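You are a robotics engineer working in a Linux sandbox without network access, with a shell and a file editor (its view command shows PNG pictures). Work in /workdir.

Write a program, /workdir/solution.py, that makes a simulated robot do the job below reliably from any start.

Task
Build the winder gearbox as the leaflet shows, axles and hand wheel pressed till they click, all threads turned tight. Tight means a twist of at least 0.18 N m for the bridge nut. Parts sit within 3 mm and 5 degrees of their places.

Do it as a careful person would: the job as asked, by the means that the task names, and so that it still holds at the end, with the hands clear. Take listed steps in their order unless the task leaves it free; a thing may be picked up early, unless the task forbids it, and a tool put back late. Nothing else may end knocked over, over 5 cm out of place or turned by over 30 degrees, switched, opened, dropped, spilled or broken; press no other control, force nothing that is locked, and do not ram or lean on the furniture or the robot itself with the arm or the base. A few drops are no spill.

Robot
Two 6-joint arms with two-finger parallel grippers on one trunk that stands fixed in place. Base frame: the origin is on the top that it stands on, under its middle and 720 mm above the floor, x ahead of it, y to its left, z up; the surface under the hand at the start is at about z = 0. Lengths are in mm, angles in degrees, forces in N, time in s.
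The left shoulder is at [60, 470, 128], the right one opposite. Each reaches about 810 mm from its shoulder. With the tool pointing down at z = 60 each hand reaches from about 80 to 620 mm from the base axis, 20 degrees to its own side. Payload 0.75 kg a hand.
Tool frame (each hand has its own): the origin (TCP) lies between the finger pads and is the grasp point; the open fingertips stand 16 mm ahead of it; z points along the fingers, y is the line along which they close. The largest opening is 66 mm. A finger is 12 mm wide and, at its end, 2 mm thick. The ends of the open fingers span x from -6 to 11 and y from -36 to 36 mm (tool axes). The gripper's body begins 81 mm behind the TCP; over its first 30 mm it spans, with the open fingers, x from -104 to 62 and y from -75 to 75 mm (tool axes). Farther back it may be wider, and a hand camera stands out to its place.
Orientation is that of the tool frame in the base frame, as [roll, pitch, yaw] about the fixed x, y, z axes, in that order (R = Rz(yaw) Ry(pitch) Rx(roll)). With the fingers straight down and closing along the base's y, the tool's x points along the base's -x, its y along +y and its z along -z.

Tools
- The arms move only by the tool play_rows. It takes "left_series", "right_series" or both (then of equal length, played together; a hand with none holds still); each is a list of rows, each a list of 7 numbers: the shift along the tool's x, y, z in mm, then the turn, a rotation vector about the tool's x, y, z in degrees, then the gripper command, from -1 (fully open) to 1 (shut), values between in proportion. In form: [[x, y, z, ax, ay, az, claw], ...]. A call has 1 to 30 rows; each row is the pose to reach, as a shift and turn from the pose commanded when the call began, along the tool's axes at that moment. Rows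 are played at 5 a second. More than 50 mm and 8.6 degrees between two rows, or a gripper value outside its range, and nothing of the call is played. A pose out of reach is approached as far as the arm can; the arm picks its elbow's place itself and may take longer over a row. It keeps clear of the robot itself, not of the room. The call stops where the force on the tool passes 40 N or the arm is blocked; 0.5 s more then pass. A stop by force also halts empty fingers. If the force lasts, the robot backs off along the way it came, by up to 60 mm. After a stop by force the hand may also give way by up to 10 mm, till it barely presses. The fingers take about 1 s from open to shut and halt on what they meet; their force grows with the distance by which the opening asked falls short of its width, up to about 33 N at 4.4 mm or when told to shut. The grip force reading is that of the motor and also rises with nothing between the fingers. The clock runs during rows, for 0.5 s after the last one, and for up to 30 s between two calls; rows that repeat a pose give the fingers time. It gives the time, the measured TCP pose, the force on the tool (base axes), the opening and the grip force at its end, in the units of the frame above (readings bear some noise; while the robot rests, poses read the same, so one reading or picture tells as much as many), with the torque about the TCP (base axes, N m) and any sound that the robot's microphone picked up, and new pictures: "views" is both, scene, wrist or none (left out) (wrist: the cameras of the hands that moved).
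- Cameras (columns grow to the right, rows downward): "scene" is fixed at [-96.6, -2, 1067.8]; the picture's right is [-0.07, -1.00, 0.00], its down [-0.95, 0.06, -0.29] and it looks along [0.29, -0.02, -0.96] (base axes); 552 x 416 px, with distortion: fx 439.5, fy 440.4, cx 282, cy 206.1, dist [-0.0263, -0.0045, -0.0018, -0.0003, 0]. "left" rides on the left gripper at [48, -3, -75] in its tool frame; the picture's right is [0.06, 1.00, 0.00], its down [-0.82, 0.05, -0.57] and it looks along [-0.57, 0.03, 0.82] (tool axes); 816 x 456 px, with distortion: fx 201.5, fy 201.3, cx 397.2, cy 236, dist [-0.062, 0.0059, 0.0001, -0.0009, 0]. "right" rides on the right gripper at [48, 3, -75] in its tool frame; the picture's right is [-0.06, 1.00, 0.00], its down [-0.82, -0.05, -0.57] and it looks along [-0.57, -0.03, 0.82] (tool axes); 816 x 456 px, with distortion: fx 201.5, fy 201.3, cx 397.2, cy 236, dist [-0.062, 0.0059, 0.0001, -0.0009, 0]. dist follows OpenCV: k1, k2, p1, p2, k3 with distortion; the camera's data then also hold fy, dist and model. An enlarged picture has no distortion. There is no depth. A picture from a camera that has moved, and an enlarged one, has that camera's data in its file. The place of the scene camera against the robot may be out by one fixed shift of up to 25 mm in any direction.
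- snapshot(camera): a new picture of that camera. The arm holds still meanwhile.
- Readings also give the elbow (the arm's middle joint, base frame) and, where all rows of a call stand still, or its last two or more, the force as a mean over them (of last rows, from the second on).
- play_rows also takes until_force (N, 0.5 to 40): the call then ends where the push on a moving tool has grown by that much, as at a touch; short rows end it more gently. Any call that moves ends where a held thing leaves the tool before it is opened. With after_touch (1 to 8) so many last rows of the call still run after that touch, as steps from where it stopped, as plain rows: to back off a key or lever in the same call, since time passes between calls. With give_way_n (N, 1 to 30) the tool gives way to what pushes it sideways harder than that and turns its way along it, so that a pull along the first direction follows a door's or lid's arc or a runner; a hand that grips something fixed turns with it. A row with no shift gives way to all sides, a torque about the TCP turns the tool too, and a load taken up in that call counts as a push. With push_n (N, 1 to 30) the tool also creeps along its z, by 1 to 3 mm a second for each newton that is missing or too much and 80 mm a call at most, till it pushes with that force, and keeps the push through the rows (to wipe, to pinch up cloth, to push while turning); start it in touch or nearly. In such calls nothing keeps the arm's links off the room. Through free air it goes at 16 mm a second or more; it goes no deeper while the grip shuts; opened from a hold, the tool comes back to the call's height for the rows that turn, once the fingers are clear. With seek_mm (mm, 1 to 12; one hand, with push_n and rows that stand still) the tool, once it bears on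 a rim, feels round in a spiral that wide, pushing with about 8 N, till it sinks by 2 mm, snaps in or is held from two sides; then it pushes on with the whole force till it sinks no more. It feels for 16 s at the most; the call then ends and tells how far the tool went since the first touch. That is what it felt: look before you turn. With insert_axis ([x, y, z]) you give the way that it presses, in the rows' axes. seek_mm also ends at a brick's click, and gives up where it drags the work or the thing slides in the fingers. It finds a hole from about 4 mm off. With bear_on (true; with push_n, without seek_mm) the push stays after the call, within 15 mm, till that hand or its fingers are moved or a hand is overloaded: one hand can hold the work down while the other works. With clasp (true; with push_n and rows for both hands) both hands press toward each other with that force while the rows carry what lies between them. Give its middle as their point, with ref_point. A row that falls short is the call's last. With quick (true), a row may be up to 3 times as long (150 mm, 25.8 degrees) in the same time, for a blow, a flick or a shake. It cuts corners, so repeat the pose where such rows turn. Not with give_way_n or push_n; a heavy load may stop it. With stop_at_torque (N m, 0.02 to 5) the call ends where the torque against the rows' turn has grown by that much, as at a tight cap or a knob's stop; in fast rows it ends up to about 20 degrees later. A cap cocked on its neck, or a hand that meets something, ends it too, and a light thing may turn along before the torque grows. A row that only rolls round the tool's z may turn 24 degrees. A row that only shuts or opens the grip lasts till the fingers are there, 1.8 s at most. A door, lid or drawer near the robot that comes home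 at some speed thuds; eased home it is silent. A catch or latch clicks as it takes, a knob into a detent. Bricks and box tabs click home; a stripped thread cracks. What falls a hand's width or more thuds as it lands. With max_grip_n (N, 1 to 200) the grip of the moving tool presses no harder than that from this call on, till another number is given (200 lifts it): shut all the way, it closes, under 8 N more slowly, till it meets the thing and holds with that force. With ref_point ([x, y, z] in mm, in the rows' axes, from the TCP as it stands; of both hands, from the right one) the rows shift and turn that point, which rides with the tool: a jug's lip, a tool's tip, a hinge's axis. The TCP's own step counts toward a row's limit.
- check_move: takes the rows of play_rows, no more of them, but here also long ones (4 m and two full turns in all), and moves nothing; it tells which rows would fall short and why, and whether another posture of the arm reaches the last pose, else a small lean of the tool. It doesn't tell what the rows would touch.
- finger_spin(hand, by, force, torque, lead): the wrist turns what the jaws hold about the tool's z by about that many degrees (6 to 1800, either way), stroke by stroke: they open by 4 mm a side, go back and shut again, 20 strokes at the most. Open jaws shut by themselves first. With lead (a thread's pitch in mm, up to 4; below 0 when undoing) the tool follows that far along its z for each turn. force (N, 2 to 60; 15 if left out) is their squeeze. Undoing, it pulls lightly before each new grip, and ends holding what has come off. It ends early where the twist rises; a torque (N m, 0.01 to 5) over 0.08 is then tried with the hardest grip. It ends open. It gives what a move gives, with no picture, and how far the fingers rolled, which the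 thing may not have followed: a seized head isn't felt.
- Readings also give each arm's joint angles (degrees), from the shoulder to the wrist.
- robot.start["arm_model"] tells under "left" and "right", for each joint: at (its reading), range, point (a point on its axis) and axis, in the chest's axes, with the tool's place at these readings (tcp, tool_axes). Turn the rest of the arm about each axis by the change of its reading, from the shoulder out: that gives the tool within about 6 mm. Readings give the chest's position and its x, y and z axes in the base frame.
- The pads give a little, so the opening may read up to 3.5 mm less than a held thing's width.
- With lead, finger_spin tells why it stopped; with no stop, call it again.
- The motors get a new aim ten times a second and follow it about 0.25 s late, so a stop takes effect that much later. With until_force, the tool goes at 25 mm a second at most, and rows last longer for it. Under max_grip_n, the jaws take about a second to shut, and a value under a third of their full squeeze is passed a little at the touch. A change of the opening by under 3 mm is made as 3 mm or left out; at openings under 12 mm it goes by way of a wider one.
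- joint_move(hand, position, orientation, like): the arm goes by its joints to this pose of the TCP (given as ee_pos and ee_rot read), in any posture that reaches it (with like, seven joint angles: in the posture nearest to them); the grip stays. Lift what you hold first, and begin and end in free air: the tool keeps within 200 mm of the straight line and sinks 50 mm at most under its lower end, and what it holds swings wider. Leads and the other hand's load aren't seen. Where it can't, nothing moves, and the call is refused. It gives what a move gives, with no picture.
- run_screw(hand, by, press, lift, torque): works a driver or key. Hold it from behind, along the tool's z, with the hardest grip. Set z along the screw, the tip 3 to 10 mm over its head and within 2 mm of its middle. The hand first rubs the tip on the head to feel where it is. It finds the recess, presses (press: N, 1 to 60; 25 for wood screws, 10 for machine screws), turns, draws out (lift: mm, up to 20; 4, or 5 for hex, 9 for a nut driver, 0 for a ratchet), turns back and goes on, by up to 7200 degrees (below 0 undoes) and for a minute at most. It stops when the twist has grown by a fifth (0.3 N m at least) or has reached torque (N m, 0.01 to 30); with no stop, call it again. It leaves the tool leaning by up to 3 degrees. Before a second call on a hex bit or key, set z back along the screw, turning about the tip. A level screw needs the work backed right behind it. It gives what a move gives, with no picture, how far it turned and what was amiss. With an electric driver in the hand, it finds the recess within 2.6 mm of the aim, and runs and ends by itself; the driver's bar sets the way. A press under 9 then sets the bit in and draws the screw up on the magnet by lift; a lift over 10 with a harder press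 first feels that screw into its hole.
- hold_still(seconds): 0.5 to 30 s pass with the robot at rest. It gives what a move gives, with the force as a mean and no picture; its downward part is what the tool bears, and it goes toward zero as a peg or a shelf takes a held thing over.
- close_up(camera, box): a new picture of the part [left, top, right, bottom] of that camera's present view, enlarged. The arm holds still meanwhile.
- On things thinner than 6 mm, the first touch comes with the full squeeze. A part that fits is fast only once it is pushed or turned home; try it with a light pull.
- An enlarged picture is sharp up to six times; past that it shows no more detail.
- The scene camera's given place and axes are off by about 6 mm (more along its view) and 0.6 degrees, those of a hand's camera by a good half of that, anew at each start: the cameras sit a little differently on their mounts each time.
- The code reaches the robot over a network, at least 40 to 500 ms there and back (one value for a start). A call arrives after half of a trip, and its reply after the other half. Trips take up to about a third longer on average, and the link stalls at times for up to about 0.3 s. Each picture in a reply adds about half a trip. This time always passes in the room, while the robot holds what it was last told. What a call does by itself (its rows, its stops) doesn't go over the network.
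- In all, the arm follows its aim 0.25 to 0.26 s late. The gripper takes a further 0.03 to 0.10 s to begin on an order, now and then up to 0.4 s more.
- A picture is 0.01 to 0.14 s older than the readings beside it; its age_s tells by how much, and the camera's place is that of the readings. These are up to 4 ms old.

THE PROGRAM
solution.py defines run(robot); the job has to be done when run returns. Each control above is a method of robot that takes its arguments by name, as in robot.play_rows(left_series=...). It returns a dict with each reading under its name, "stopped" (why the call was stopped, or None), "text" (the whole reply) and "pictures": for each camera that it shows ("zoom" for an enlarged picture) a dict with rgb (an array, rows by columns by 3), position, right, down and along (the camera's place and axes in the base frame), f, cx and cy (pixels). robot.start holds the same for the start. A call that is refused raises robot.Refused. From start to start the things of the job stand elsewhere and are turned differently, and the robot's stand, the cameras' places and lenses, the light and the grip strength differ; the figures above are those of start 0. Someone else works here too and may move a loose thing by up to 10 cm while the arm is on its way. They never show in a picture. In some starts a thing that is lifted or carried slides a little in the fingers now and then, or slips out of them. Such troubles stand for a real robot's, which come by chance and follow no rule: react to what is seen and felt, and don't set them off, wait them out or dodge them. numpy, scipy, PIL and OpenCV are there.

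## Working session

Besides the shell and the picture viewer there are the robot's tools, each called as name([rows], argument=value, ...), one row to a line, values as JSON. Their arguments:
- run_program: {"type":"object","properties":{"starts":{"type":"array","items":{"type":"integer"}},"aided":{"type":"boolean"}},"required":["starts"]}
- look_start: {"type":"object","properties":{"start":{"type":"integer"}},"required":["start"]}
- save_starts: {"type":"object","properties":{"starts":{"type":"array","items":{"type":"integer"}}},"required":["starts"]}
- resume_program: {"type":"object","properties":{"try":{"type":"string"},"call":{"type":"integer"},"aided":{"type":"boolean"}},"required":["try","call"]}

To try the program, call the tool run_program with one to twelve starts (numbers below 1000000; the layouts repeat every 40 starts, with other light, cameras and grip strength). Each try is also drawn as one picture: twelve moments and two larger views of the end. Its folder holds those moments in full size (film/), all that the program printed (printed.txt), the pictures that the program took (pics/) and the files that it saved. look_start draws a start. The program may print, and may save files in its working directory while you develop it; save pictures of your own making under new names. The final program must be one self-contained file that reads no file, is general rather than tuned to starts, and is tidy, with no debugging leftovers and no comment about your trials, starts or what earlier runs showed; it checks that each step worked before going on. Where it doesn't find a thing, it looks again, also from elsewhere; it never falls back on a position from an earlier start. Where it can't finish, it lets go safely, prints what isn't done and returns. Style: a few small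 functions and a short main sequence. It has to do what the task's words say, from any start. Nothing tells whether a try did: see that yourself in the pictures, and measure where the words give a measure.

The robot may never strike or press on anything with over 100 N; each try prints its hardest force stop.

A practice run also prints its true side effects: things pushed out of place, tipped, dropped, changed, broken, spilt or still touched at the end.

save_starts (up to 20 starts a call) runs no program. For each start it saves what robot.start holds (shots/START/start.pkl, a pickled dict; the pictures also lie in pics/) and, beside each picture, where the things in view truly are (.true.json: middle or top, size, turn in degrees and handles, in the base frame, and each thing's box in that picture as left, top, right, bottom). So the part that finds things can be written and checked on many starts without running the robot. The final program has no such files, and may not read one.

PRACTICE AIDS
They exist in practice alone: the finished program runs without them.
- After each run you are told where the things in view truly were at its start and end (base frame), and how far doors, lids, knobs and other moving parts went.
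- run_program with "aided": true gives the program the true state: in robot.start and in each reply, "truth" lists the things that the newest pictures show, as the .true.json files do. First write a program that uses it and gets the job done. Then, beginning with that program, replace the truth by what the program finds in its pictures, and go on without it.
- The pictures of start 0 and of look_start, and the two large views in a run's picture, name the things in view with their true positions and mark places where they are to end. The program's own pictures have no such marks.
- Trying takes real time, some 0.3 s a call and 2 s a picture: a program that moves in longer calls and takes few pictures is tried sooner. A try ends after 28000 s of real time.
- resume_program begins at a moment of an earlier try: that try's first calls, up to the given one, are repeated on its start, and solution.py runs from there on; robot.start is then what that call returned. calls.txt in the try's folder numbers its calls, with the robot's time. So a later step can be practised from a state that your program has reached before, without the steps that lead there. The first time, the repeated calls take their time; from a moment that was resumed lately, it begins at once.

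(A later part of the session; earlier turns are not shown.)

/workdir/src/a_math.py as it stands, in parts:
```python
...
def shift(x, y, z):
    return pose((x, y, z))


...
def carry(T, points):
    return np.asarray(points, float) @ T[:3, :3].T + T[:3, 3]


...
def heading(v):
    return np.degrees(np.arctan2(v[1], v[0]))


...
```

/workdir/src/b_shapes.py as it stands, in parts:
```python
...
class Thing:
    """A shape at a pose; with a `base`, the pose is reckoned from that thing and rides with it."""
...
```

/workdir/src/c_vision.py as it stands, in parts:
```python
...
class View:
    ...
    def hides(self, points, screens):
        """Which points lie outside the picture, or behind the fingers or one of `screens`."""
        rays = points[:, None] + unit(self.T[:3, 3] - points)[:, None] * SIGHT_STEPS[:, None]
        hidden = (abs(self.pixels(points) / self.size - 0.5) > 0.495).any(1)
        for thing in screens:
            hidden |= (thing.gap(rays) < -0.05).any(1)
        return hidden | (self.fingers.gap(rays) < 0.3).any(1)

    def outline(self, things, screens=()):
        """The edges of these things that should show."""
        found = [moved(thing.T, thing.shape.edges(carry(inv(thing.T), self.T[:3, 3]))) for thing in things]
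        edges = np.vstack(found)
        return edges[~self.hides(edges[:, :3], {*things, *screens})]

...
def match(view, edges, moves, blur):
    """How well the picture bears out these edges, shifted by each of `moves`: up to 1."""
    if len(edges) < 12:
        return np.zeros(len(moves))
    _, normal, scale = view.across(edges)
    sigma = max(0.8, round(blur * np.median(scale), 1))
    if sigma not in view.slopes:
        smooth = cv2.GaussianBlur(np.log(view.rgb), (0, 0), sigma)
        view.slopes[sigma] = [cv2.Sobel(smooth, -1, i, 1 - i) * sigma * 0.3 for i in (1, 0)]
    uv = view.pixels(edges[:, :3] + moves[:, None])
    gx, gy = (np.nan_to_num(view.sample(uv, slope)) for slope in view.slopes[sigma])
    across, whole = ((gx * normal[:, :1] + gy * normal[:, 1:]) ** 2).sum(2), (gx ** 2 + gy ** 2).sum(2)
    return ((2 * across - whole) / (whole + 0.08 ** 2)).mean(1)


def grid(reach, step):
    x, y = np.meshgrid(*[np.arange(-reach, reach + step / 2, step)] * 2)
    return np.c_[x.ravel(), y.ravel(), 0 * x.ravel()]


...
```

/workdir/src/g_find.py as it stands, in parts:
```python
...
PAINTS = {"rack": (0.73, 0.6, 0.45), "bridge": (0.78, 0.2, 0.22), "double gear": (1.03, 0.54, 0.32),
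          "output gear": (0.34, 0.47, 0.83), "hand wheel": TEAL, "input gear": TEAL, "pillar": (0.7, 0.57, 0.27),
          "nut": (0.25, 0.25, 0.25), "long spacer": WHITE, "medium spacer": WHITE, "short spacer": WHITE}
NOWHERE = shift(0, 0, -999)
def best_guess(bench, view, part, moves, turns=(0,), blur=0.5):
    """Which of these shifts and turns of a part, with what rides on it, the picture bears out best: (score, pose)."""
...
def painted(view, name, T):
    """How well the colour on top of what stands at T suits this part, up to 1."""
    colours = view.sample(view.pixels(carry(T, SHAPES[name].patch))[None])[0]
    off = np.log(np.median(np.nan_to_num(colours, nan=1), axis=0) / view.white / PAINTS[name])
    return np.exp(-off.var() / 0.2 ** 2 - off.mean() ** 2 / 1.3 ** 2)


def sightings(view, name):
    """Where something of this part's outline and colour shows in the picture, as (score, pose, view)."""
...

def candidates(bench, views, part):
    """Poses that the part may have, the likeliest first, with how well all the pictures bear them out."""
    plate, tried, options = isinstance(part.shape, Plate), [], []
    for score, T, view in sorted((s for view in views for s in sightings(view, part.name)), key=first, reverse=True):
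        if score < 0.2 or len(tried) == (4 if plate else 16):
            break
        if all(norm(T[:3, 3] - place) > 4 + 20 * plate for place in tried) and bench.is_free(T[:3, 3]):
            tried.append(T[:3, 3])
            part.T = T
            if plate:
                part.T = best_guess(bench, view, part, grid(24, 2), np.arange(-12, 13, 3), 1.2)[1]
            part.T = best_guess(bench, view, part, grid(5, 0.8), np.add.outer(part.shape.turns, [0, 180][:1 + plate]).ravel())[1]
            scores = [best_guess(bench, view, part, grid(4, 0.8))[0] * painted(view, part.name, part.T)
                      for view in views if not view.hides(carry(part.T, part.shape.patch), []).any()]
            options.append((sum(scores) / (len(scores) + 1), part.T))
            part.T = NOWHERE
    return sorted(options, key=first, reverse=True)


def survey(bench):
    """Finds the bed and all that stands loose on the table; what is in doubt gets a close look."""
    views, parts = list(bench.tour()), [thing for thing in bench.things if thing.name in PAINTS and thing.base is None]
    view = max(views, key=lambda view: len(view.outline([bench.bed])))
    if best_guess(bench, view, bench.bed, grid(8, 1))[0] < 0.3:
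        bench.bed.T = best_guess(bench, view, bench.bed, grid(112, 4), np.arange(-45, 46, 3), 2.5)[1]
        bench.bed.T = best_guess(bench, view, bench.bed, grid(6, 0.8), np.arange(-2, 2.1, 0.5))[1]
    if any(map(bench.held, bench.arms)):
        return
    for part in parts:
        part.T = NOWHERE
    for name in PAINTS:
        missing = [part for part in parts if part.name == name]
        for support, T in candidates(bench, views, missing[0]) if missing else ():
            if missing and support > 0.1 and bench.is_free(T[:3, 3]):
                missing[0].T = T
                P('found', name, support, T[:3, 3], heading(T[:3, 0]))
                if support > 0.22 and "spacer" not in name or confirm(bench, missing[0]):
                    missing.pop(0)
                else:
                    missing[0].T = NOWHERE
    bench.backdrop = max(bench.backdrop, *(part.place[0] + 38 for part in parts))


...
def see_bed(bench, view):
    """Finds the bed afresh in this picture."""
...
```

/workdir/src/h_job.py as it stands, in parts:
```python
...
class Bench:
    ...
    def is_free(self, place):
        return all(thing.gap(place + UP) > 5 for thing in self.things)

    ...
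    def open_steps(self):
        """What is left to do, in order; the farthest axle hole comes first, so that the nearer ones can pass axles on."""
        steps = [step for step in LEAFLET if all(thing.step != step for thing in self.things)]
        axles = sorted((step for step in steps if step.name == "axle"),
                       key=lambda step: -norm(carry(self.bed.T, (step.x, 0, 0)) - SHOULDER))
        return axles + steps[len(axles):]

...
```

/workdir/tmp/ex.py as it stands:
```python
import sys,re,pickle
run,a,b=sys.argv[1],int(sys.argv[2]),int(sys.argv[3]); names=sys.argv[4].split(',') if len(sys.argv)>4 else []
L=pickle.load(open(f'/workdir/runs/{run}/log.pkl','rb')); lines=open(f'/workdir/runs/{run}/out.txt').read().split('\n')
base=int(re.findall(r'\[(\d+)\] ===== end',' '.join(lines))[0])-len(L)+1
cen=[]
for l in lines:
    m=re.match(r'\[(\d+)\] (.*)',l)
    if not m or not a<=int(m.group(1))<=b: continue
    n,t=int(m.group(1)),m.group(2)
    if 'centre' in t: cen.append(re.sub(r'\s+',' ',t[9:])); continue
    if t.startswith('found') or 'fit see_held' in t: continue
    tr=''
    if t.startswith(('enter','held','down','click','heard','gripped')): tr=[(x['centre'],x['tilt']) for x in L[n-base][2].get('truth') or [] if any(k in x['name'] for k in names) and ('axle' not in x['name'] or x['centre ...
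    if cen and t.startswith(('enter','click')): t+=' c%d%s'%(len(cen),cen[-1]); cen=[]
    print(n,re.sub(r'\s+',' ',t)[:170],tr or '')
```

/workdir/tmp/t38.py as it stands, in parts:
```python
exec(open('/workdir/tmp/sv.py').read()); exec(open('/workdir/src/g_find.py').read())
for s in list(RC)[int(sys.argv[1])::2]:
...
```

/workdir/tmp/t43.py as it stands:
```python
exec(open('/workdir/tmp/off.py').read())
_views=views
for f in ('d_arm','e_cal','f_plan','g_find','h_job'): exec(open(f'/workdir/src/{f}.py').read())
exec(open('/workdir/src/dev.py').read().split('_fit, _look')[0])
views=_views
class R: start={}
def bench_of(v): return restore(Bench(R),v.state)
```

```bash
cd /workdir && cp -r src old/src_v5 && cat > tmp/t50.py <<'EOF'
exec(open('/workdir/tmp/t43.py').read())
for run in ('039_start12','039_start1'):
  for v in views(run):
    if v.who!='see_seated': continue
    b=bench_of(v)
    try: see_bed(b,v)
    except Trouble: print('bed?')
    part=[t for t in b.things if t.base is b.bed and not t.step and t.name!='stud'][-1]
    sc=best_guess(b,v,part,grid(1,0.5),part.shape.turns,0.4)[0]
    # absent parts: open steps nearby
    o=[]
    for s in b.open_steps():
        if abs(s.x-part.at[0,3])<45 and not (s.name==part.name and abs(s.x-part.at[0,3])<1):
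            t=Thing(s.name,shift(s.x,0,s.z),b.bed)
            o.append('%s%d:%.2f'%(''.join(w[0] for w in s.name.split()),s.x,best_guess(b,v,t,grid(1,0.5),t.shape.turns,0.4)[0]))
    print(v.n,part.name,round(part.at[0,3]),'%.2f'%sc,'|',' '.join(o))
EOF
python3 tmp/t50.py
```

```text
97 axle 73 0.76 | a36:0.33 ms36:0.19 ls72:0.16 dg36:0.00 og72:0.00 p115:-0.03 n115:0.04
134 axle 36 0.68 | a0:0.20 ss0:0.15 ms36:0.06 ls72:-0.08 dg0:0.04 dg36:0.02 og72:0.04 b0:0.11
160 axle 0 0.73 | a-36:0.27 ss0:0.05 ms36:0.02 dg-36:0.06 dg0:0.03 dg36:0.02 b0:0.18
186 axle -36 0.81 | a-72:0.33 ss0:0.03 ig-72:0.21 dg-36:0.02 dg0:0.05 b0:0.24 hw-72:0.06
225 axle -73 0.73 | ig-72:-0.00 dg-36:0.04 p-115:0.15 n-115:0.31 hw-72:-0.16
249 short spacer 0 0.55 | ms36:0.01 dg-36:0.05 dg0:0.04 dg36:0.01 b0:0.30
268 medium spacer 36 0.58 | ls72:-0.11 dg0:0.07 dg36:0.04 og72:0.00 b0:0.22
300 long spacer 73 0.58 | dg36:0.07 og72:0.03 p115:0.10 n115:0.00
336 input gear -73 0.69 | dg-36:0.05 p-115:0.03 n-115:0.06 hw-72:-0.07
383 double gear -36 0.47 | dg0:0.07 b0:0.17 hw-72:-0.02
428 double gear 0 0.49 | dg36:0.09 b0:0.30
451 double gear 36 0.45 | og72:0.20 b0:0.29
480 output gear 73 0.68 | p115:0.21 n115:0.32
516 pillar -115 0.84 | n-115:0.13 hw-72:-0.03
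541 pillar 115 0.74 | n115:0.30
585 pillar 115 0.87 | n115:0.14
138 axle 73 0.66 | a36:0.56 ms36:0.10 ls72:0.16 dg36:0.03 og72:0.07 p115:0.02 n115:0.21
```

```bash
cd /workdir && cat > tmp/t51.py <<'EOF'
exec(open('/workdir/tmp/t43.py').read())
import os
def tours(run):
    cur=[]
    for v in views(run):
        if v.who=='tour': cur.append(v)
        elif cur:
            if len(cur)==10: yield cur
            cur=[]
if __name__=='__main__':
  for d in sorted(glob.glob('/workdir/runs/03[569]*')):
    run=os.path.basename(d)
    if not os.path.exists(d+'/views.pkl'): continue
    for V in tours(run):
        b=bench_of(V[-1]); tr={}
        for v in V:
            for t in v.truth or []: tr[t['name']]=t
        o=[]
        for name,key in (('rack','axle rack'),('bridge','gearbox bridge')):
            part=[t for t in b.things if t.name==name][0]
            if part.base is not None: continue
            for t in b.things:
                if t.name in PAINTS and t.base is None: t.T=NOWHERE
            t0=time.time(); c=candidates(b,V,part)
            key=[k for k in tr if name in k]
            T=c[0][1]
            o.append('%s %.2f %s yaw %.0f true %s %.1fs'%(name,c[0][0],T[:2,3].round(),heading(T[:3,0]),[(tr[k]['centre'][:2],tr[k]['yaw']) for k in key],time.time()-t0))
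        print(run,V[0].n,*o,sep=' | ',flush=True)
EOF
python3 tmp/t51.py
```

```text
036_start1 | 47 | rack 0.60 [385. 232.] yaw -73 true [] 7.6s | bridge 0.71 [407. -21.] yaw -92 true [([400.0, -10.0], -90.0)] 5.4sTraceback (most recent call last):
  File "/workdir/tmp/t51.py", line 24, in <module>
    t0=time.time(); c=candidates(b,V,part)
                      ~~~~~~~~~~^^^^^^^^^^
  File "<string>", line 52, in candidates
  File "<string>", line 33, in is_free
  File "<string>", line 33, in <genexpr>
  File "<string>", line 151, in gap
  File "<string>", line 143, in T
  File "<string>", line 37, in T
  File "<string>", line 32, in q
  File "<string>", line 28, in reading
KeyError: 'left_ee_rot'
```

```bash
cd /workdir && sed -i 's/            for t in b.things:$/            for t in b.things:\n                if isinstance(t.base,Arm): t.base=None; t.at=NOWHERE/' tmp/t51.py && python3 tmp/t51.py
```

```text
036_start1 | 47 | rack 0.60 [385. 232.] yaw -73 true [] 8.3s | bridge 0.71 [407. -21.] yaw -92 true [([400.0, -10.0], -90.0)] 6.4s
036_start1 | 137 | rack 0.41 [384. 232.] yaw -73 true [] 7.0s | bridge 0.59 [408. -21.] yaw -92 true [([400.0, -10.0], -90.0)] 6.5s
036_start1 | 186 | rack 0.49 [387. 231.] yaw -73 true [] 7.2s | bridge 0.51 [408. -20.] yaw -92 true [([400.0, -10.0], -90.0)] 6.2s
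036_start1 | 341 | rack 0.75 [384. 231.] yaw -75 true [] 4.1s | bridge 0.71 [408. -21.] yaw -92 true [([400.0, -10.0], -90.0)] 6.3s
036_start12 | 37 | rack 0.52 [331. 305.] yaw 90 true [] 7.4s | bridge 0.35 [315.  31.] yaw -75 true [([319.0, 32.0], -74.0)] 5.9s
036_start12 | 181 | rack 0.60 [331. 306.] yaw 89 true [] 5.1s | bridge 0.59 [315.  32.] yaw -75 true [([319.0, 32.0], -74.0)] 6.1s
036_start12 | 234 | rack 0.58 [332. 306.] yaw 89 true [] 5.1s | bridge 0.38 [316.  33.] yaw -75 true [([319.0, 32.0], -74.0)] 6.1s
036_start12 | 335 | rack 0.71 [334. 306.] yaw -92 true [] 4.1s | bridge 0.46 [315.  32.] yaw -75 true [([319.0, 32.0], -74.0)] 6.2s
036_start30 | 35 | rack 0.48 [398. 316.] yaw 87 true [] 7.6s | bridge 0.72 [391.  -8.] yaw -85 true [([394.0, -8.0], -85.0)] 6.1s
036_start30 | 211 | rack 0.64 [400. 317.] yaw -93 true [] 4.0s | bridge 0.44 [394. -45.] yaw 95 true [([394.0, -8.0], -85.0)] 6.1s
036_start30 | 260 | rack 0.64 [399. 316.] yaw 87 true [] 3.8s | bridge 0.63 [392.  -9.] yaw -85 true [([394.0, -8.0], -85.0)] 6.4s
036_start30 | 321 | rack 0.70 [399. 316.] yaw -93 true [] 3.9s | bridge 0.73 [391.  -8.] yaw -85 true [([394.0, -8.0], -85.0)] 6.3s
036_start8 | 35 | rack 0.56 [402. 241.] yaw 92 true [] 8.1s | bridge 0.66 [ 389. -106.] yaw -86 true [([386.0, -109.0], -87.0)] 6.0s
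036_start8 | 193 | rack 0.65 [403. 244.] yaw 92 true [] 4.0s | bridge 0.57 [ 390. -106.] yaw -87 true [([386.0, -109.0], -87.0)] 6.3s
036_start8 | 260 | rack 0.66 [402. 244.] yaw 92 true [] 4.2s | bridge 0.46 [ 390. -107.] yaw -86 true [([386.0, -109.0], -87.0)] 6.3s
036_start8 | 299 | rack 0.76 [403. 244.] yaw 92 true [] 4.1s | bridge 0.66 [ 390. -106.] yaw -86 true [([386.0, -109.0], -87.0)] 6.4s
039_start1 | 47 | rack 0.57 [382. 232.] yaw 107 true [] 7.9s | bridge 0.72 [405. -20.] yaw -92 true [([400.0, -10.0], -90.0)] 6.0s
039_start1 | 192 | rack 0.49 [386. 233.] yaw 106 true [] 5.4s | bridge 0.58 [405. -19.] yaw -92 true [([400.0, -10.0], -90.0)] 5.7s
039_start1 | 239 | rack 0.42 [385. 230.] yaw 107 true [] 5.1s | bridge 0.44 [404. -58.] yaw 88 true [([400.0, -10.0], -90.0)] 6.2s
039_start1 | 305 | rack 0.63 [387. 233.] yaw 106 true [] 5.6s | bridge 0.72 [405. -20.] yaw -92 true [([400.0, -10.0], -90.0)] 6.3s
039_start12 | 37 | rack 0.51 [332. 305.] yaw 90 true [] 7.9s | bridge 0.46 [316.  32.] yaw -75 true [([319.0, 32.0], -74.0)] 6.0s
039_start12 | 352 | rack 0.68 [332. 308.] yaw -90 true [] 4.2s | bridge 0.56 [314.  34.] yaw -75 true [([319.0, 32.0], -74.0)] 6.7s
039_start12 | 546 | rack 0.72 [332. 308.] yaw -90 true [] 4.4s | bridge 0.38 [306.  67.] yaw -75 true [([319.0, 32.0], -74.0)] 7.3s
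039_start12 | 642 | rack 0.46 [332. 308.] yaw -90 true [] 4.0s | bridge 0.07 [359. 541.] yaw 0 true [([285.0, 469.0], 2.0)] 6.0s
039_start30 | 35 | rack 0.48 [397. 315.] yaw 87 true [] 7.3s | bridge 0.72 [391.  -9.] yaw -85 true [([394.0, -8.0], -85.0)] 5.5s
039_start30 | 106 | rack 0.45 [398. 315.] yaw 87 true [] 6.1s | bridge 0.44 [394. -46.] yaw 95 true [([394.0, -8.0], -85.0)] 5.4s
039_start30 | 202 | rack 0.53 [397. 316.] yaw 87 true [] 5.3s | bridge 0.65 [391.  -8.] yaw -85 true [([394.0, -8.0], -85.0)] 5.5s
039_start30 | 229 | rack 0.43 [398. 318.] yaw 86 true [] 5.7s | bridge 0.73 [391.  -9.] yaw -85 true [([394.0, -8.0], -85.0)] 5.6s
039_start8 | 35 | rack 0.56 [401. 241.] yaw -88 true [] 7.0s | bridge 0.66 [ 389. -107.] yaw -86 true [([386.0, -109.0], -87.0)] 5.4s
039_start8 | 151 | rack 0.44 [401. 240.] yaw 92 true [] 6.1s | bridge 0.57 [ 389. -106.] yaw -86 true [([386.0, -109.0], -87.0)] 5.2s
039_start8 | 190 | rack 0.47 [402. 240.] yaw -88 true [] 5.6s | bridge 0.45 [ 390. -107.] yaw -86 true [([386.0, -109.0], -87.0)] 5.4s
039_start8 | 313 | rack 0.59 [402. 240.] yaw -88 true [] 5.6s | bridge 0.66 [ 390. -107.] yaw -86 true [([386.0, -109.0], -87.0)] 5.5s
```

```bash
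cd /workdir && python3 - <<'EOF'
import re
p='src/g_find.py'; s=open(p).read()
old=s[s.index('def candidates('):s.index('def survey(')]
new='''def refine(bench, views, view, part):
    """Fits a roughly placed part to a picture; a plate, whose holes repeat, also along its length and end for end."""
    if isinstance(part.shape, Plate):
        part.T = best_guess(bench, view, part, grid(24, 2), np.arange(-12, 13, 3), 1.2)[1]
        view = max(views, key=lambda view: len(view.outline([part])) - norm(view.T[:3, 3] - part.place) / 10)
    part.T = best_guess(bench, view, part, grid(5, 0.8), part.shape.turns)[1]
    if isinstance(part.shape, Plate):
        moves = (grid(80, 0.8) * [1, 1, 0])[abs(grid(80, 0.8)[:, 1]) < 2] @ part.T[:3, :3].T
        part.T = best_guess(bench, view, part, moves, (0, 180))[1]


def candidates(bench, views, part):
    """Poses that the part may have, the likeliest first, with how well all the pictures bear them out."""
    plate, tried, options = isinstance(part.shape, Plate), [], []
    for score, T, view in sorted((s for view in views for s in sightings(view, part.name)), key=first, reverse=True):
        if score < 0.2 or len(tried) == (4 if plate else 16):
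            break
        if all(norm(T[:3, 3] - place) > 4 + 20 * plate for place in tried) and bench.is_free(T[:3, 3]):
            tried.append(T[:3, 3])
            part.T = T
            refine(bench, views, view, part)
            scores = [best_guess(bench, view, part, grid(4, 0.8))[0] * painted(view, part.name, part.T)
                      for view in views if not view.hides(carry(part.T, part.shape.patch), []).any()]
            options.append((sum(scores) / (len(scores) + 1), part.T))
            part.T = NOWHERE
    return sorted(options, key=first, reverse=True)


'''
s=s.replace(old,new)
s=s.replace("moves = (grid(80, 0.8) * [1, 1, 0])[abs(grid(80, 0.8)[:, 1]) < 2] @ part.T[:3, :3].T","moves = np.array(list(product(np.arange(-80, 80, 0.8), (-0.8, 0, 0.8), [0]))) @ part.T[:3, :3].T")
open(p,'w').write(s)
p='src/c_vision.py'; s=open(p).read()
s=s.replace("sigma = max(0.8, round(blur * np.median(scale), 1))","sigma = max(0.8, round(2 * blur * np.median(scale)) / 2)")
open(p,'w').write(s)
EOF
python3 tmp/t51.py | sed 's/true \[\] //' | cut -c1-150
```

```text
036_start1 | 47 | rack 0.60 [388. 232.] yaw 107 7.1s | bridge 0.72 [407. -21.] yaw -92 true [([400.0, -10.0], -90.0)] 5.5s
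036_start1 | 137 | rack 0.42 [385. 232.] yaw -73 5.7s | bridge 0.59 [408. -21.] yaw -92 true [([400.0, -10.0], -90.0)] 5.7s
036_start1 | 186 | rack 0.49 [385. 231.] yaw -73 6.3s | bridge 0.51 [408. -20.] yaw -92 true [([400.0, -10.0], -90.0)] 5.4s
036_start1 | 341 | rack 0.76 [387. 231.] yaw 106 3.5s | bridge 0.71 [408. -21.] yaw -92 true [([400.0, -10.0], -90.0)] 5.5s
036_start12 | 37 | rack 0.52 [331. 305.] yaw -90 6.4s | bridge 0.36 [314.  34.] yaw -75 true [([319.0, 32.0], -74.0)] 5.5s
036_start12 | 181 | rack 0.60 [331. 306.] yaw 89 4.8s | bridge 0.59 [316.  32.] yaw -75 true [([319.0, 32.0], -74.0)] 6.0s
036_start12 | 234 | rack 0.58 [332. 306.] yaw 89 4.9s | bridge 0.37 [314.  33.] yaw -75 true [([319.0, 32.0], -74.0)] 5.8s
036_start12 | 335 | rack 0.71 [333. 306.] yaw 88 3.8s | bridge 0.46 [315.  32.] yaw -75 true [([319.0, 32.0], -74.0)] 5.8s
036_start30 | 35 | rack 0.48 [398. 318.] yaw 87 6.9s | bridge 0.72 [391.  -8.] yaw -85 true [([394.0, -8.0], -85.0)] 5.8s
036_start30 | 211 | rack 0.64 [400. 317.] yaw -93 3.8s | bridge 0.38 [392.  -8.] yaw -85 true [([394.0, -8.0], -85.0)] 5.9s
036_start30 | 260 | rack 0.64 [399. 316.] yaw 87 3.8s | bridge 0.63 [392.  -9.] yaw -85 true [([394.0, -8.0], -85.0)] 6.3s
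036_start30 | 321 | rack 0.70 [401. 318.] yaw -93 4.0s | bridge 0.73 [391.  -8.] yaw -85 true [([394.0, -8.0], -85.0)] 6.3s
036_start8 | 35 | rack 0.56 [402. 241.] yaw -88 7.6s | bridge 0.66 [ 390. -107.] yaw -86 true [([386.0, -109.0], -87.0)] 5.7s
036_start8 | 193 | rack 0.65 [402. 244.] yaw -88 3.8s | bridge 0.57 [ 389. -106.] yaw -87 true [([386.0, -109.0], -87.0)] 5.7s
036_start8 | 260 | rack 0.66 [403. 244.] yaw 93 3.6s | bridge 0.46 [ 390. -107.] yaw -86 true [([386.0, -109.0], -87.0)] 5.8s
036_start8 | 299 | rack 0.76 [401. 244.] yaw 92 4.0s | bridge 0.66 [ 390. -107.] yaw -86 true [([386.0, -109.0], -87.0)] 6.3s
039_start1 | 47 | rack 0.57 [385. 232.] yaw 107 7.2s | bridge 0.72 [405. -20.] yaw -92 true [([400.0, -10.0], -90.0)] 5.7s
039_start1 | 192 | rack 0.49 [383. 232.] yaw 106 5.3s | bridge 0.58 [406. -20.] yaw -92 true [([400.0, -10.0], -90.0)] 5.6s
039_start1 | 239 | rack 0.41 [388. 233.] yaw 105 4.7s | bridge 0.39 [405. -21.] yaw -92 true [([400.0, -10.0], -90.0)] 5.8s
039_start1 | 305 | rack 0.63 [385. 232.] yaw 106 5.0s | bridge 0.72 [405. -19.] yaw -92 true [([400.0, -10.0], -90.0)] 5.7s
039_start12 | 37 | rack 0.51 [331. 306.] yaw 89 7.0s | bridge 0.46 [316.  32.] yaw -75 true [([319.0, 32.0], -74.0)] 5.9s
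039_start12 | 352 | rack 0.68 [332. 308.] yaw -90 4.0s | bridge 0.56 [315.  33.] yaw -75 true [([319.0, 32.0], -74.0)] 6.4s
039_start12 | 546 | rack 0.72 [332. 308.] yaw -90 4.0s | bridge 0.37 [315.  34.] yaw -75 true [([319.0, 32.0], -74.0)] 6.3s
039_start12 | 642 | rack 0.47 [331. 308.] yaw 89 3.7s | bridge 0.06 [279. 541.] yaw 0 true [([285.0, 469.0], 2.0)] 5.4s
039_start30 | 35 | rack 0.47 [398. 318.] yaw 87 6.4s | bridge 0.73 [391.  -9.] yaw -85 true [([394.0, -8.0], -85.0)] 5.5s
039_start30 | 106 | rack 0.45 [398. 315.] yaw 87 5.6s | bridge 0.40 [391.  -9.] yaw -85 true [([394.0, -8.0], -85.0)] 5.1s
039_start30 | 202 | rack 0.54 [397. 315.] yaw 87 5.0s | bridge 0.66 [392.  -9.] yaw -85 true [([394.0, -8.0], -85.0)] 5.2s
039_start30 | 229 | rack 0.43 [398. 318.] yaw 86 5.3s | bridge 0.73 [391.  -9.] yaw -85 true [([394.0, -8.0], -85.0)] 5.5s
039_start8 | 35 | rack 0.56 [401. 241.] yaw -88 6.6s | bridge 0.66 [ 390. -105.] yaw -86 true [([386.0, -109.0], -87.0)] 5.4s
039_start8 | 151 | rack 0.47 [402. 241.] yaw -88 6.0s | bridge 0.57 [ 389. -107.] yaw -86 true [([386.0, -109.0], -87.0)] 5.5s
039_start8 | 190 | rack 0.47 [402. 241.] yaw -88 5.5s | bridge 0.45 [ 390. -107.] yaw -86 true [([386.0, -109.0], -87.0)] 5.4s
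039_start8 | 313 | rack 0.59 [402. 242.] yaw -88 5.5s | bridge 0.66 [ 390. -107.] yaw -86 true [([386.0, -109.0], -87.0)] 5.5s
```

```bash
cd /workdir && diff -rq src old/src_v5; sed -n '/^def refine/,/^def candidates/p' src/g_find.py; grep -n "sigma = max(0.8" src/c_vision.py
```

```text
Files src/c_vision.py and old/src_v5/c_vision.py differ
Files src/g_find.py and old/src_v5/g_find.py differ
def refine(bench, views, view, part):
    """Fits a roughly placed part to a picture; a plate, whose holes repeat, also along its length and end for end."""
    if isinstance(part.shape, Plate):
        part.T = best_guess(bench, view, part, grid(24, 2), np.arange(-12, 13, 3), 1.2)[1]
        view = max(views, key=lambda view: len(view.outline([part])) - norm(view.T[:3, 3] - part.place) / 10)
    part.T = best_guess(bench, view, part, grid(5, 0.8), part.shape.turns)[1]
    if isinstance(part.shape, Plate):
        moves = np.array(list(product(np.arange(-80, 80, 0.8), (-0.8, 0, 0.8), [0]))) @ part.T[:3, :3].T
        part.T = best_guess(bench, view, part, moves, (0, 180))[1]


def candidates(bench, views, part):
112:    sigma = max(0.8, round(2 * blur * np.median(scale)) / 2)
```

```bash
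cd /workdir && python3 tmp/ex.py 039_start8 183 186 axle | cut -c1-160; python3 tmp/ex.py 039_start1 138 190 axle | cut -c1-200; python3 tmp/ex.py 039_start12 585 640 bridge | cut -c1-200 | head -24
```

```text
183  fit locate 169 0.55 [ 0.48 0.39 0.46 -0. ] 
183 confirm [294.05 425.88 0.01] 
183 ===== Step(name='axle', x=72.7, z=6.0, entry=16.0) t 416.20 
183 move axle [398.06 315.44 6. ] 3.85 left (16, 135, 105) True 
185  fit locate 100 0.15 [-0.12 -0.45 0.01 -0. ] 
185 TROUBLE the axle is not where it was 
138  fit see_bed 513 0.80 [ 0.05 -0.03 -0.26 -0.04] 
138 seated 0.70 -1.60 
138 ===== Step(name='axle', x=36.35, z=6.0, entry=16.0) t 324.60 
138 move axle [371.5 267.95 6. ] 3.53 left (16, 150, 120) True 
141  fit locate 101 0.85 [ 0.4 0.07 0.11 -0. ] 
143  fit locate 101 0.86 [-0.1 0.11 0.21 -0.01] 
145 gripped 4.60 [ 1.44 -0.03 26.9 ] 
147 ===== held t 344.40 
150 held [0.61 0.61] [-0.04 -0.48 0.01] [-1.38 -0.05 -0.92] [([305.0, -61.0, 65.0], 0)]
150  fit see_bed 317 0.79 [0.52 1.14 0.27 0.05] 
156 enter [-0.79 -0.24 7.78 0.38 -0.26] F [-4.1, 8.6, 2.6] w 4.60 c5[-0.31 0.37] [([308.0, -63.0, 47.0], 1)]
158 held [0.75 0.62] [ 0.03 -0.03 -0.01] [-0.01 -0.01 0.02] [([309.0, -64.0, 67.0], 0)]
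158  fit see_bed 335 0.93 [ 0.24 -0.07 -0.33 0.08] 
164 enter [-0.55 -1.14 7.91 -0.06 0.33] F [-3.3, 7.4, 2.6] w 4.60 c5[-0.07 0.02] [([308.0, -63.0, 47.0], 1)]
166 held [0.75 0.6 ] [ 0.01 0.01 -0. ] [-0.08 -0.04 -0.02] [([308.0, -62.0, 65.0], 0)]
166  fit see_bed 323 0.88 [-0.18 -0.15 -0.31 -0.01] 
171 enter [-0.72 -0.15 8.92 -0.14 0.15] F [-2.4, 7.1, 3.5] w 4.60 c4[-0.08 0.54] [([307.0, -63.0, 47.0], 0)]
173 held [0.8 0.63] [ 0.02 -0.05 -0.01] [-0.1 -0.01 0.05] [([307.0, -62.0, 66.0], 0)]
173  fit see_bed 324 0.87 [ 0.46 -0.11 0.07 -0.05] 
177 enter [-0.31 -0.91 5.9 0.53 -0.4 ] F [-2.4, 5.5, 2.0] w 4.60 c3[0.35 0.21] [([308.0, -64.0, 45.0], 1)]
178 down [-0.34 -0.84 0.53 -0.26 0.22] F [8.5, -16.5, -0.5] w 4.60 [([308.0, -63.0, 39.0], 1)]
186 STOP stopped in row 4 (left hand): the held thing left the tool; the commanded pose is now the measured one 
186 TROUBLE stopped in row 4 (left hand): the held thing left the tool; the commanded pose is now the measured one 
585  fit see_bed 645 0.49 [ 0.53 -0.29 0. 0.15] 
585 seated 0.81 -0.90 
585 ===== Step(name='bridge', x=0, z=64, entry=78) t 993.90 
585 move bridge [305.82 67.28 12. ] 0.06 left (0, np.float64(105.3), np.float64(86.47265238937187)) True 
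588  fit locate 347 0.73 [ 0.03 -0.44 0.18 0.71] 
590  fit locate 329 0.73 [-0.24 0. -0.02 0.02] 
592 gripped 29.40 [ 0.54 -0.43 2.14] [([318.0, 32.0, 15.0], 0)]
594 ===== held t 1012.40 
597 held [0.62 0.64] [-0.1 -0.5 0.14] [-0.62 -0.03 -1.52] [([192.0, 15.0, 99.0], 1)]
597  fit see_bed 148 0.83 [-0.07 0.65 -0.1 -0.21] 
600 heard: pop [([194.0, 13.0, 83.0], 1)]
600 enter [ 1.38 0.54 17.26 0.08 0.21] F [-0.9, 1.4, 15.1] w 29.40 c2[ 0.16 -0.12] [([194.0, 13.0, 83.0], 1)]
602 held [0.79 0.64] [-0. 0.15 0.13] [ 0.25 -0.01 0.11] [([193.0, 14.0, 100.0], 1)]
602  fit see_bed 146 0.85 [ 0.12 0.02 0. -0.06] 
605 enter [ 1.23 0.52 17.29 -0.01 0.67] F [-2.7, 7.8, 10.5] w 29.40 c2[ 0.11 -0.34] [([194.0, 13.0, 83.0], 1)]
607 held [0.8 0.65] [-0. 0.26 -0.12] [-0.05 0. 0.05] [([193.0, 14.0, 100.0], 1)]
607  fit see_bed 143 0.84 [ 0.13 0.15 0.13 -0. ] 
609 enter [-0.24 -0.05 17.17 -0. 0.63] F [-0.7, 6.7, 11.0] w 29.40 c1[ 0.58 -0.15] [([194.0, 15.0, 83.0], 1)]
611 held [0.83 0.67] [ 0. 0.26 -0. ] [-0.05 0.05 0.06] [([194.0, 13.0, 100.0], 1)]
611  fit see_bed 140 0.85 [-0.64 -0.04 -0.15 0.09] 
613 enter [ 2.72 1.03 17.02 0. 0.49] F [-1.4, 7.8, 11.9] w 29.40 c1[-0.12 0.58] [([195.0, 13.0, 83.0], 1)]
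615 held [0.8 0.66] [-0. 0.23 0.02] [-0.01 -0.09 0.05] [([194.0, 14.0, 100.0], 1)]
615  fit see_bed 142 0.87 [ 0.18 0.13 0.09 -0.13] 
619 enter [ 1.81 2.23 17.07 0.61 0.33] F [-0.8, 4.6, 11.7] w 29.40 c3[-0.4 0.43] [([196.0, 13.0, 83.0], 2)]
```

```bash
cd /workdir && grep -H -E "^\[[0-9]+\] click " runs/03[4-9]*/out.txt | sed 's/runs\///; s/\/out.txt//' | cut -c1-110
```

```text
036_start1:[260] click 1 12 [2.0, 4.2, 17.4] [-1.11 -1.77 22.71]
036_start1:[287] click 1 12 [4.6, -10.5, 10.4] [-0.47  1.72 24.52]
036_start1:[310] click 1 8 [1.7, -3.2, 11.4] [ 0.25  0.39 24.92]
036_start1:[331] click 1 8 [0.6, -1.7, 4.6] [ 0.19  0.45 22.64]
036_start12:[101] click 1 8 [1.5, -6.4, 14.6] [-0.73  1.72 24.81]
036_start12:[122] click 1 8 [-1.5, 0.5, 13.6] [-0.33 -0.45 24.95]
036_start12:[290] click 1 8 [-1.0, 4.4, 11.4] [ 0.2  -0.74 24.51]
036_start12:[325] click 0 48 [3.0, -1.8, 29.2] [-0.57  3.09  9.53]
036_start30:[96] click 1 4 [-0.5, 1.7, 10.1] [-1.63  2.51 24.48]
036_start30:[116] click 1 4 [3.6, -5.8, 11.4] [-0.02  0.03 26.22]
036_start30:[146] click 0 44 [5.8, -10.7, 35.8] [-0.69  2.45  8.01]
036_start30:[170] click 1 12 [2.4, -2.5, 16.5] [-0.23  0.32 26.6 ]
036_start30:[195] click 1 8 [-0.1, 0.9, 16.0] [-0.1  -0.45 26.27]
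036_start8:[94] click 1 12 [-2.1, 3.5, 14.5] [-0.06 -0.16 25.84]
036_start8:[116] click 1 4 [4.0, -9.1, 11.9] [-0.13  0.15 24.9 ]
036_start8:[136] click 1 4 [-2.7, 5.3, 8.4] [-0.17  1.3  25.97]
036_start8:[156] click 1 4 [-0.3, 1.4, 9.3] [ 0.07  0.31 25.8 ]
036_start8:[178] click 1 12 [3.1, -5.6, 18.9] [-0.46  0.51 25.87]
039_start1:[133] click 1 12 [2.8, 7.6, 12.4] [ 0.74  1.58 28.42]
039_start1:[277] click 0 32 [1.7, 4.0, 37.5] [-0.33  1.08 -0.12]
039_start1:[298] click 0 32 [0.9, 0.0, 33.2] [ 0.06  0.2  -0.49]
039_start1:[340] click 0 32 [0.1, 0.4, 35.1] [ 0.06  0.36 -0.38]
039_start1:[358] click 0 36 [-0.9, -0.7, 37.2] [ 0.27  0.37 -0.53]
039_start12:[92] click 1 20 [-1.0, 1.7, 16.3] [-0.23  0.55 25.94]
039_start12:[129] click 0 48 [4.4, -7.9, 26.3] [-0.47  8.16  9.65]
039_start12:[155] click 1 20 [-0.1, -0.7, 13.0] [-0.37  0.85 26.79]
039_start12:[181] click 1 20 [-0.1, 1.7, 13.8] [-0.84  1.3  26.13]
039_start12:[220] click 0 48 [6.5, -14.5, 24.0] [-0.38  6.35  9.94]
039_start12:[278] click 1 4 [-2.9, -10.8, 5.8] [ 1.3   1.   -0.56]
039_start12:[309] click 1 8 [0.1, -0.2, 13.5] [ 0.54 -0.06 -0.44]
039_start12:[399] click 1 8 [-0.8, 1.0, 14.4] [-0.03 -0.21 -0.18]
039_start12:[459] click 1 4 [-0.5, -2.1, 7.8] [ 0.67  0.52 -0.89]
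039_start12:[494] click 1 8 [-0.4, 2.0, 10.2] [ 0.04 -0.1  -0.44]
039_start12:[676] click 0 32 [0.4, 0.1, 35.2] [ 1.06 -1.13  1.34]
039_start12:[695] click 0 32 [0.8, 3.1, 36.7] [-0.05  1.78 -0.72]
039_start12:[708] click 1 12 [-1.1, 5.1, 13.7] [ 0.31 -0.92 -2.77]
039_start12:[723] click 0 32 [-0.6, 0.0, 34.2] [ 1.21 -3.7   0.73]
```

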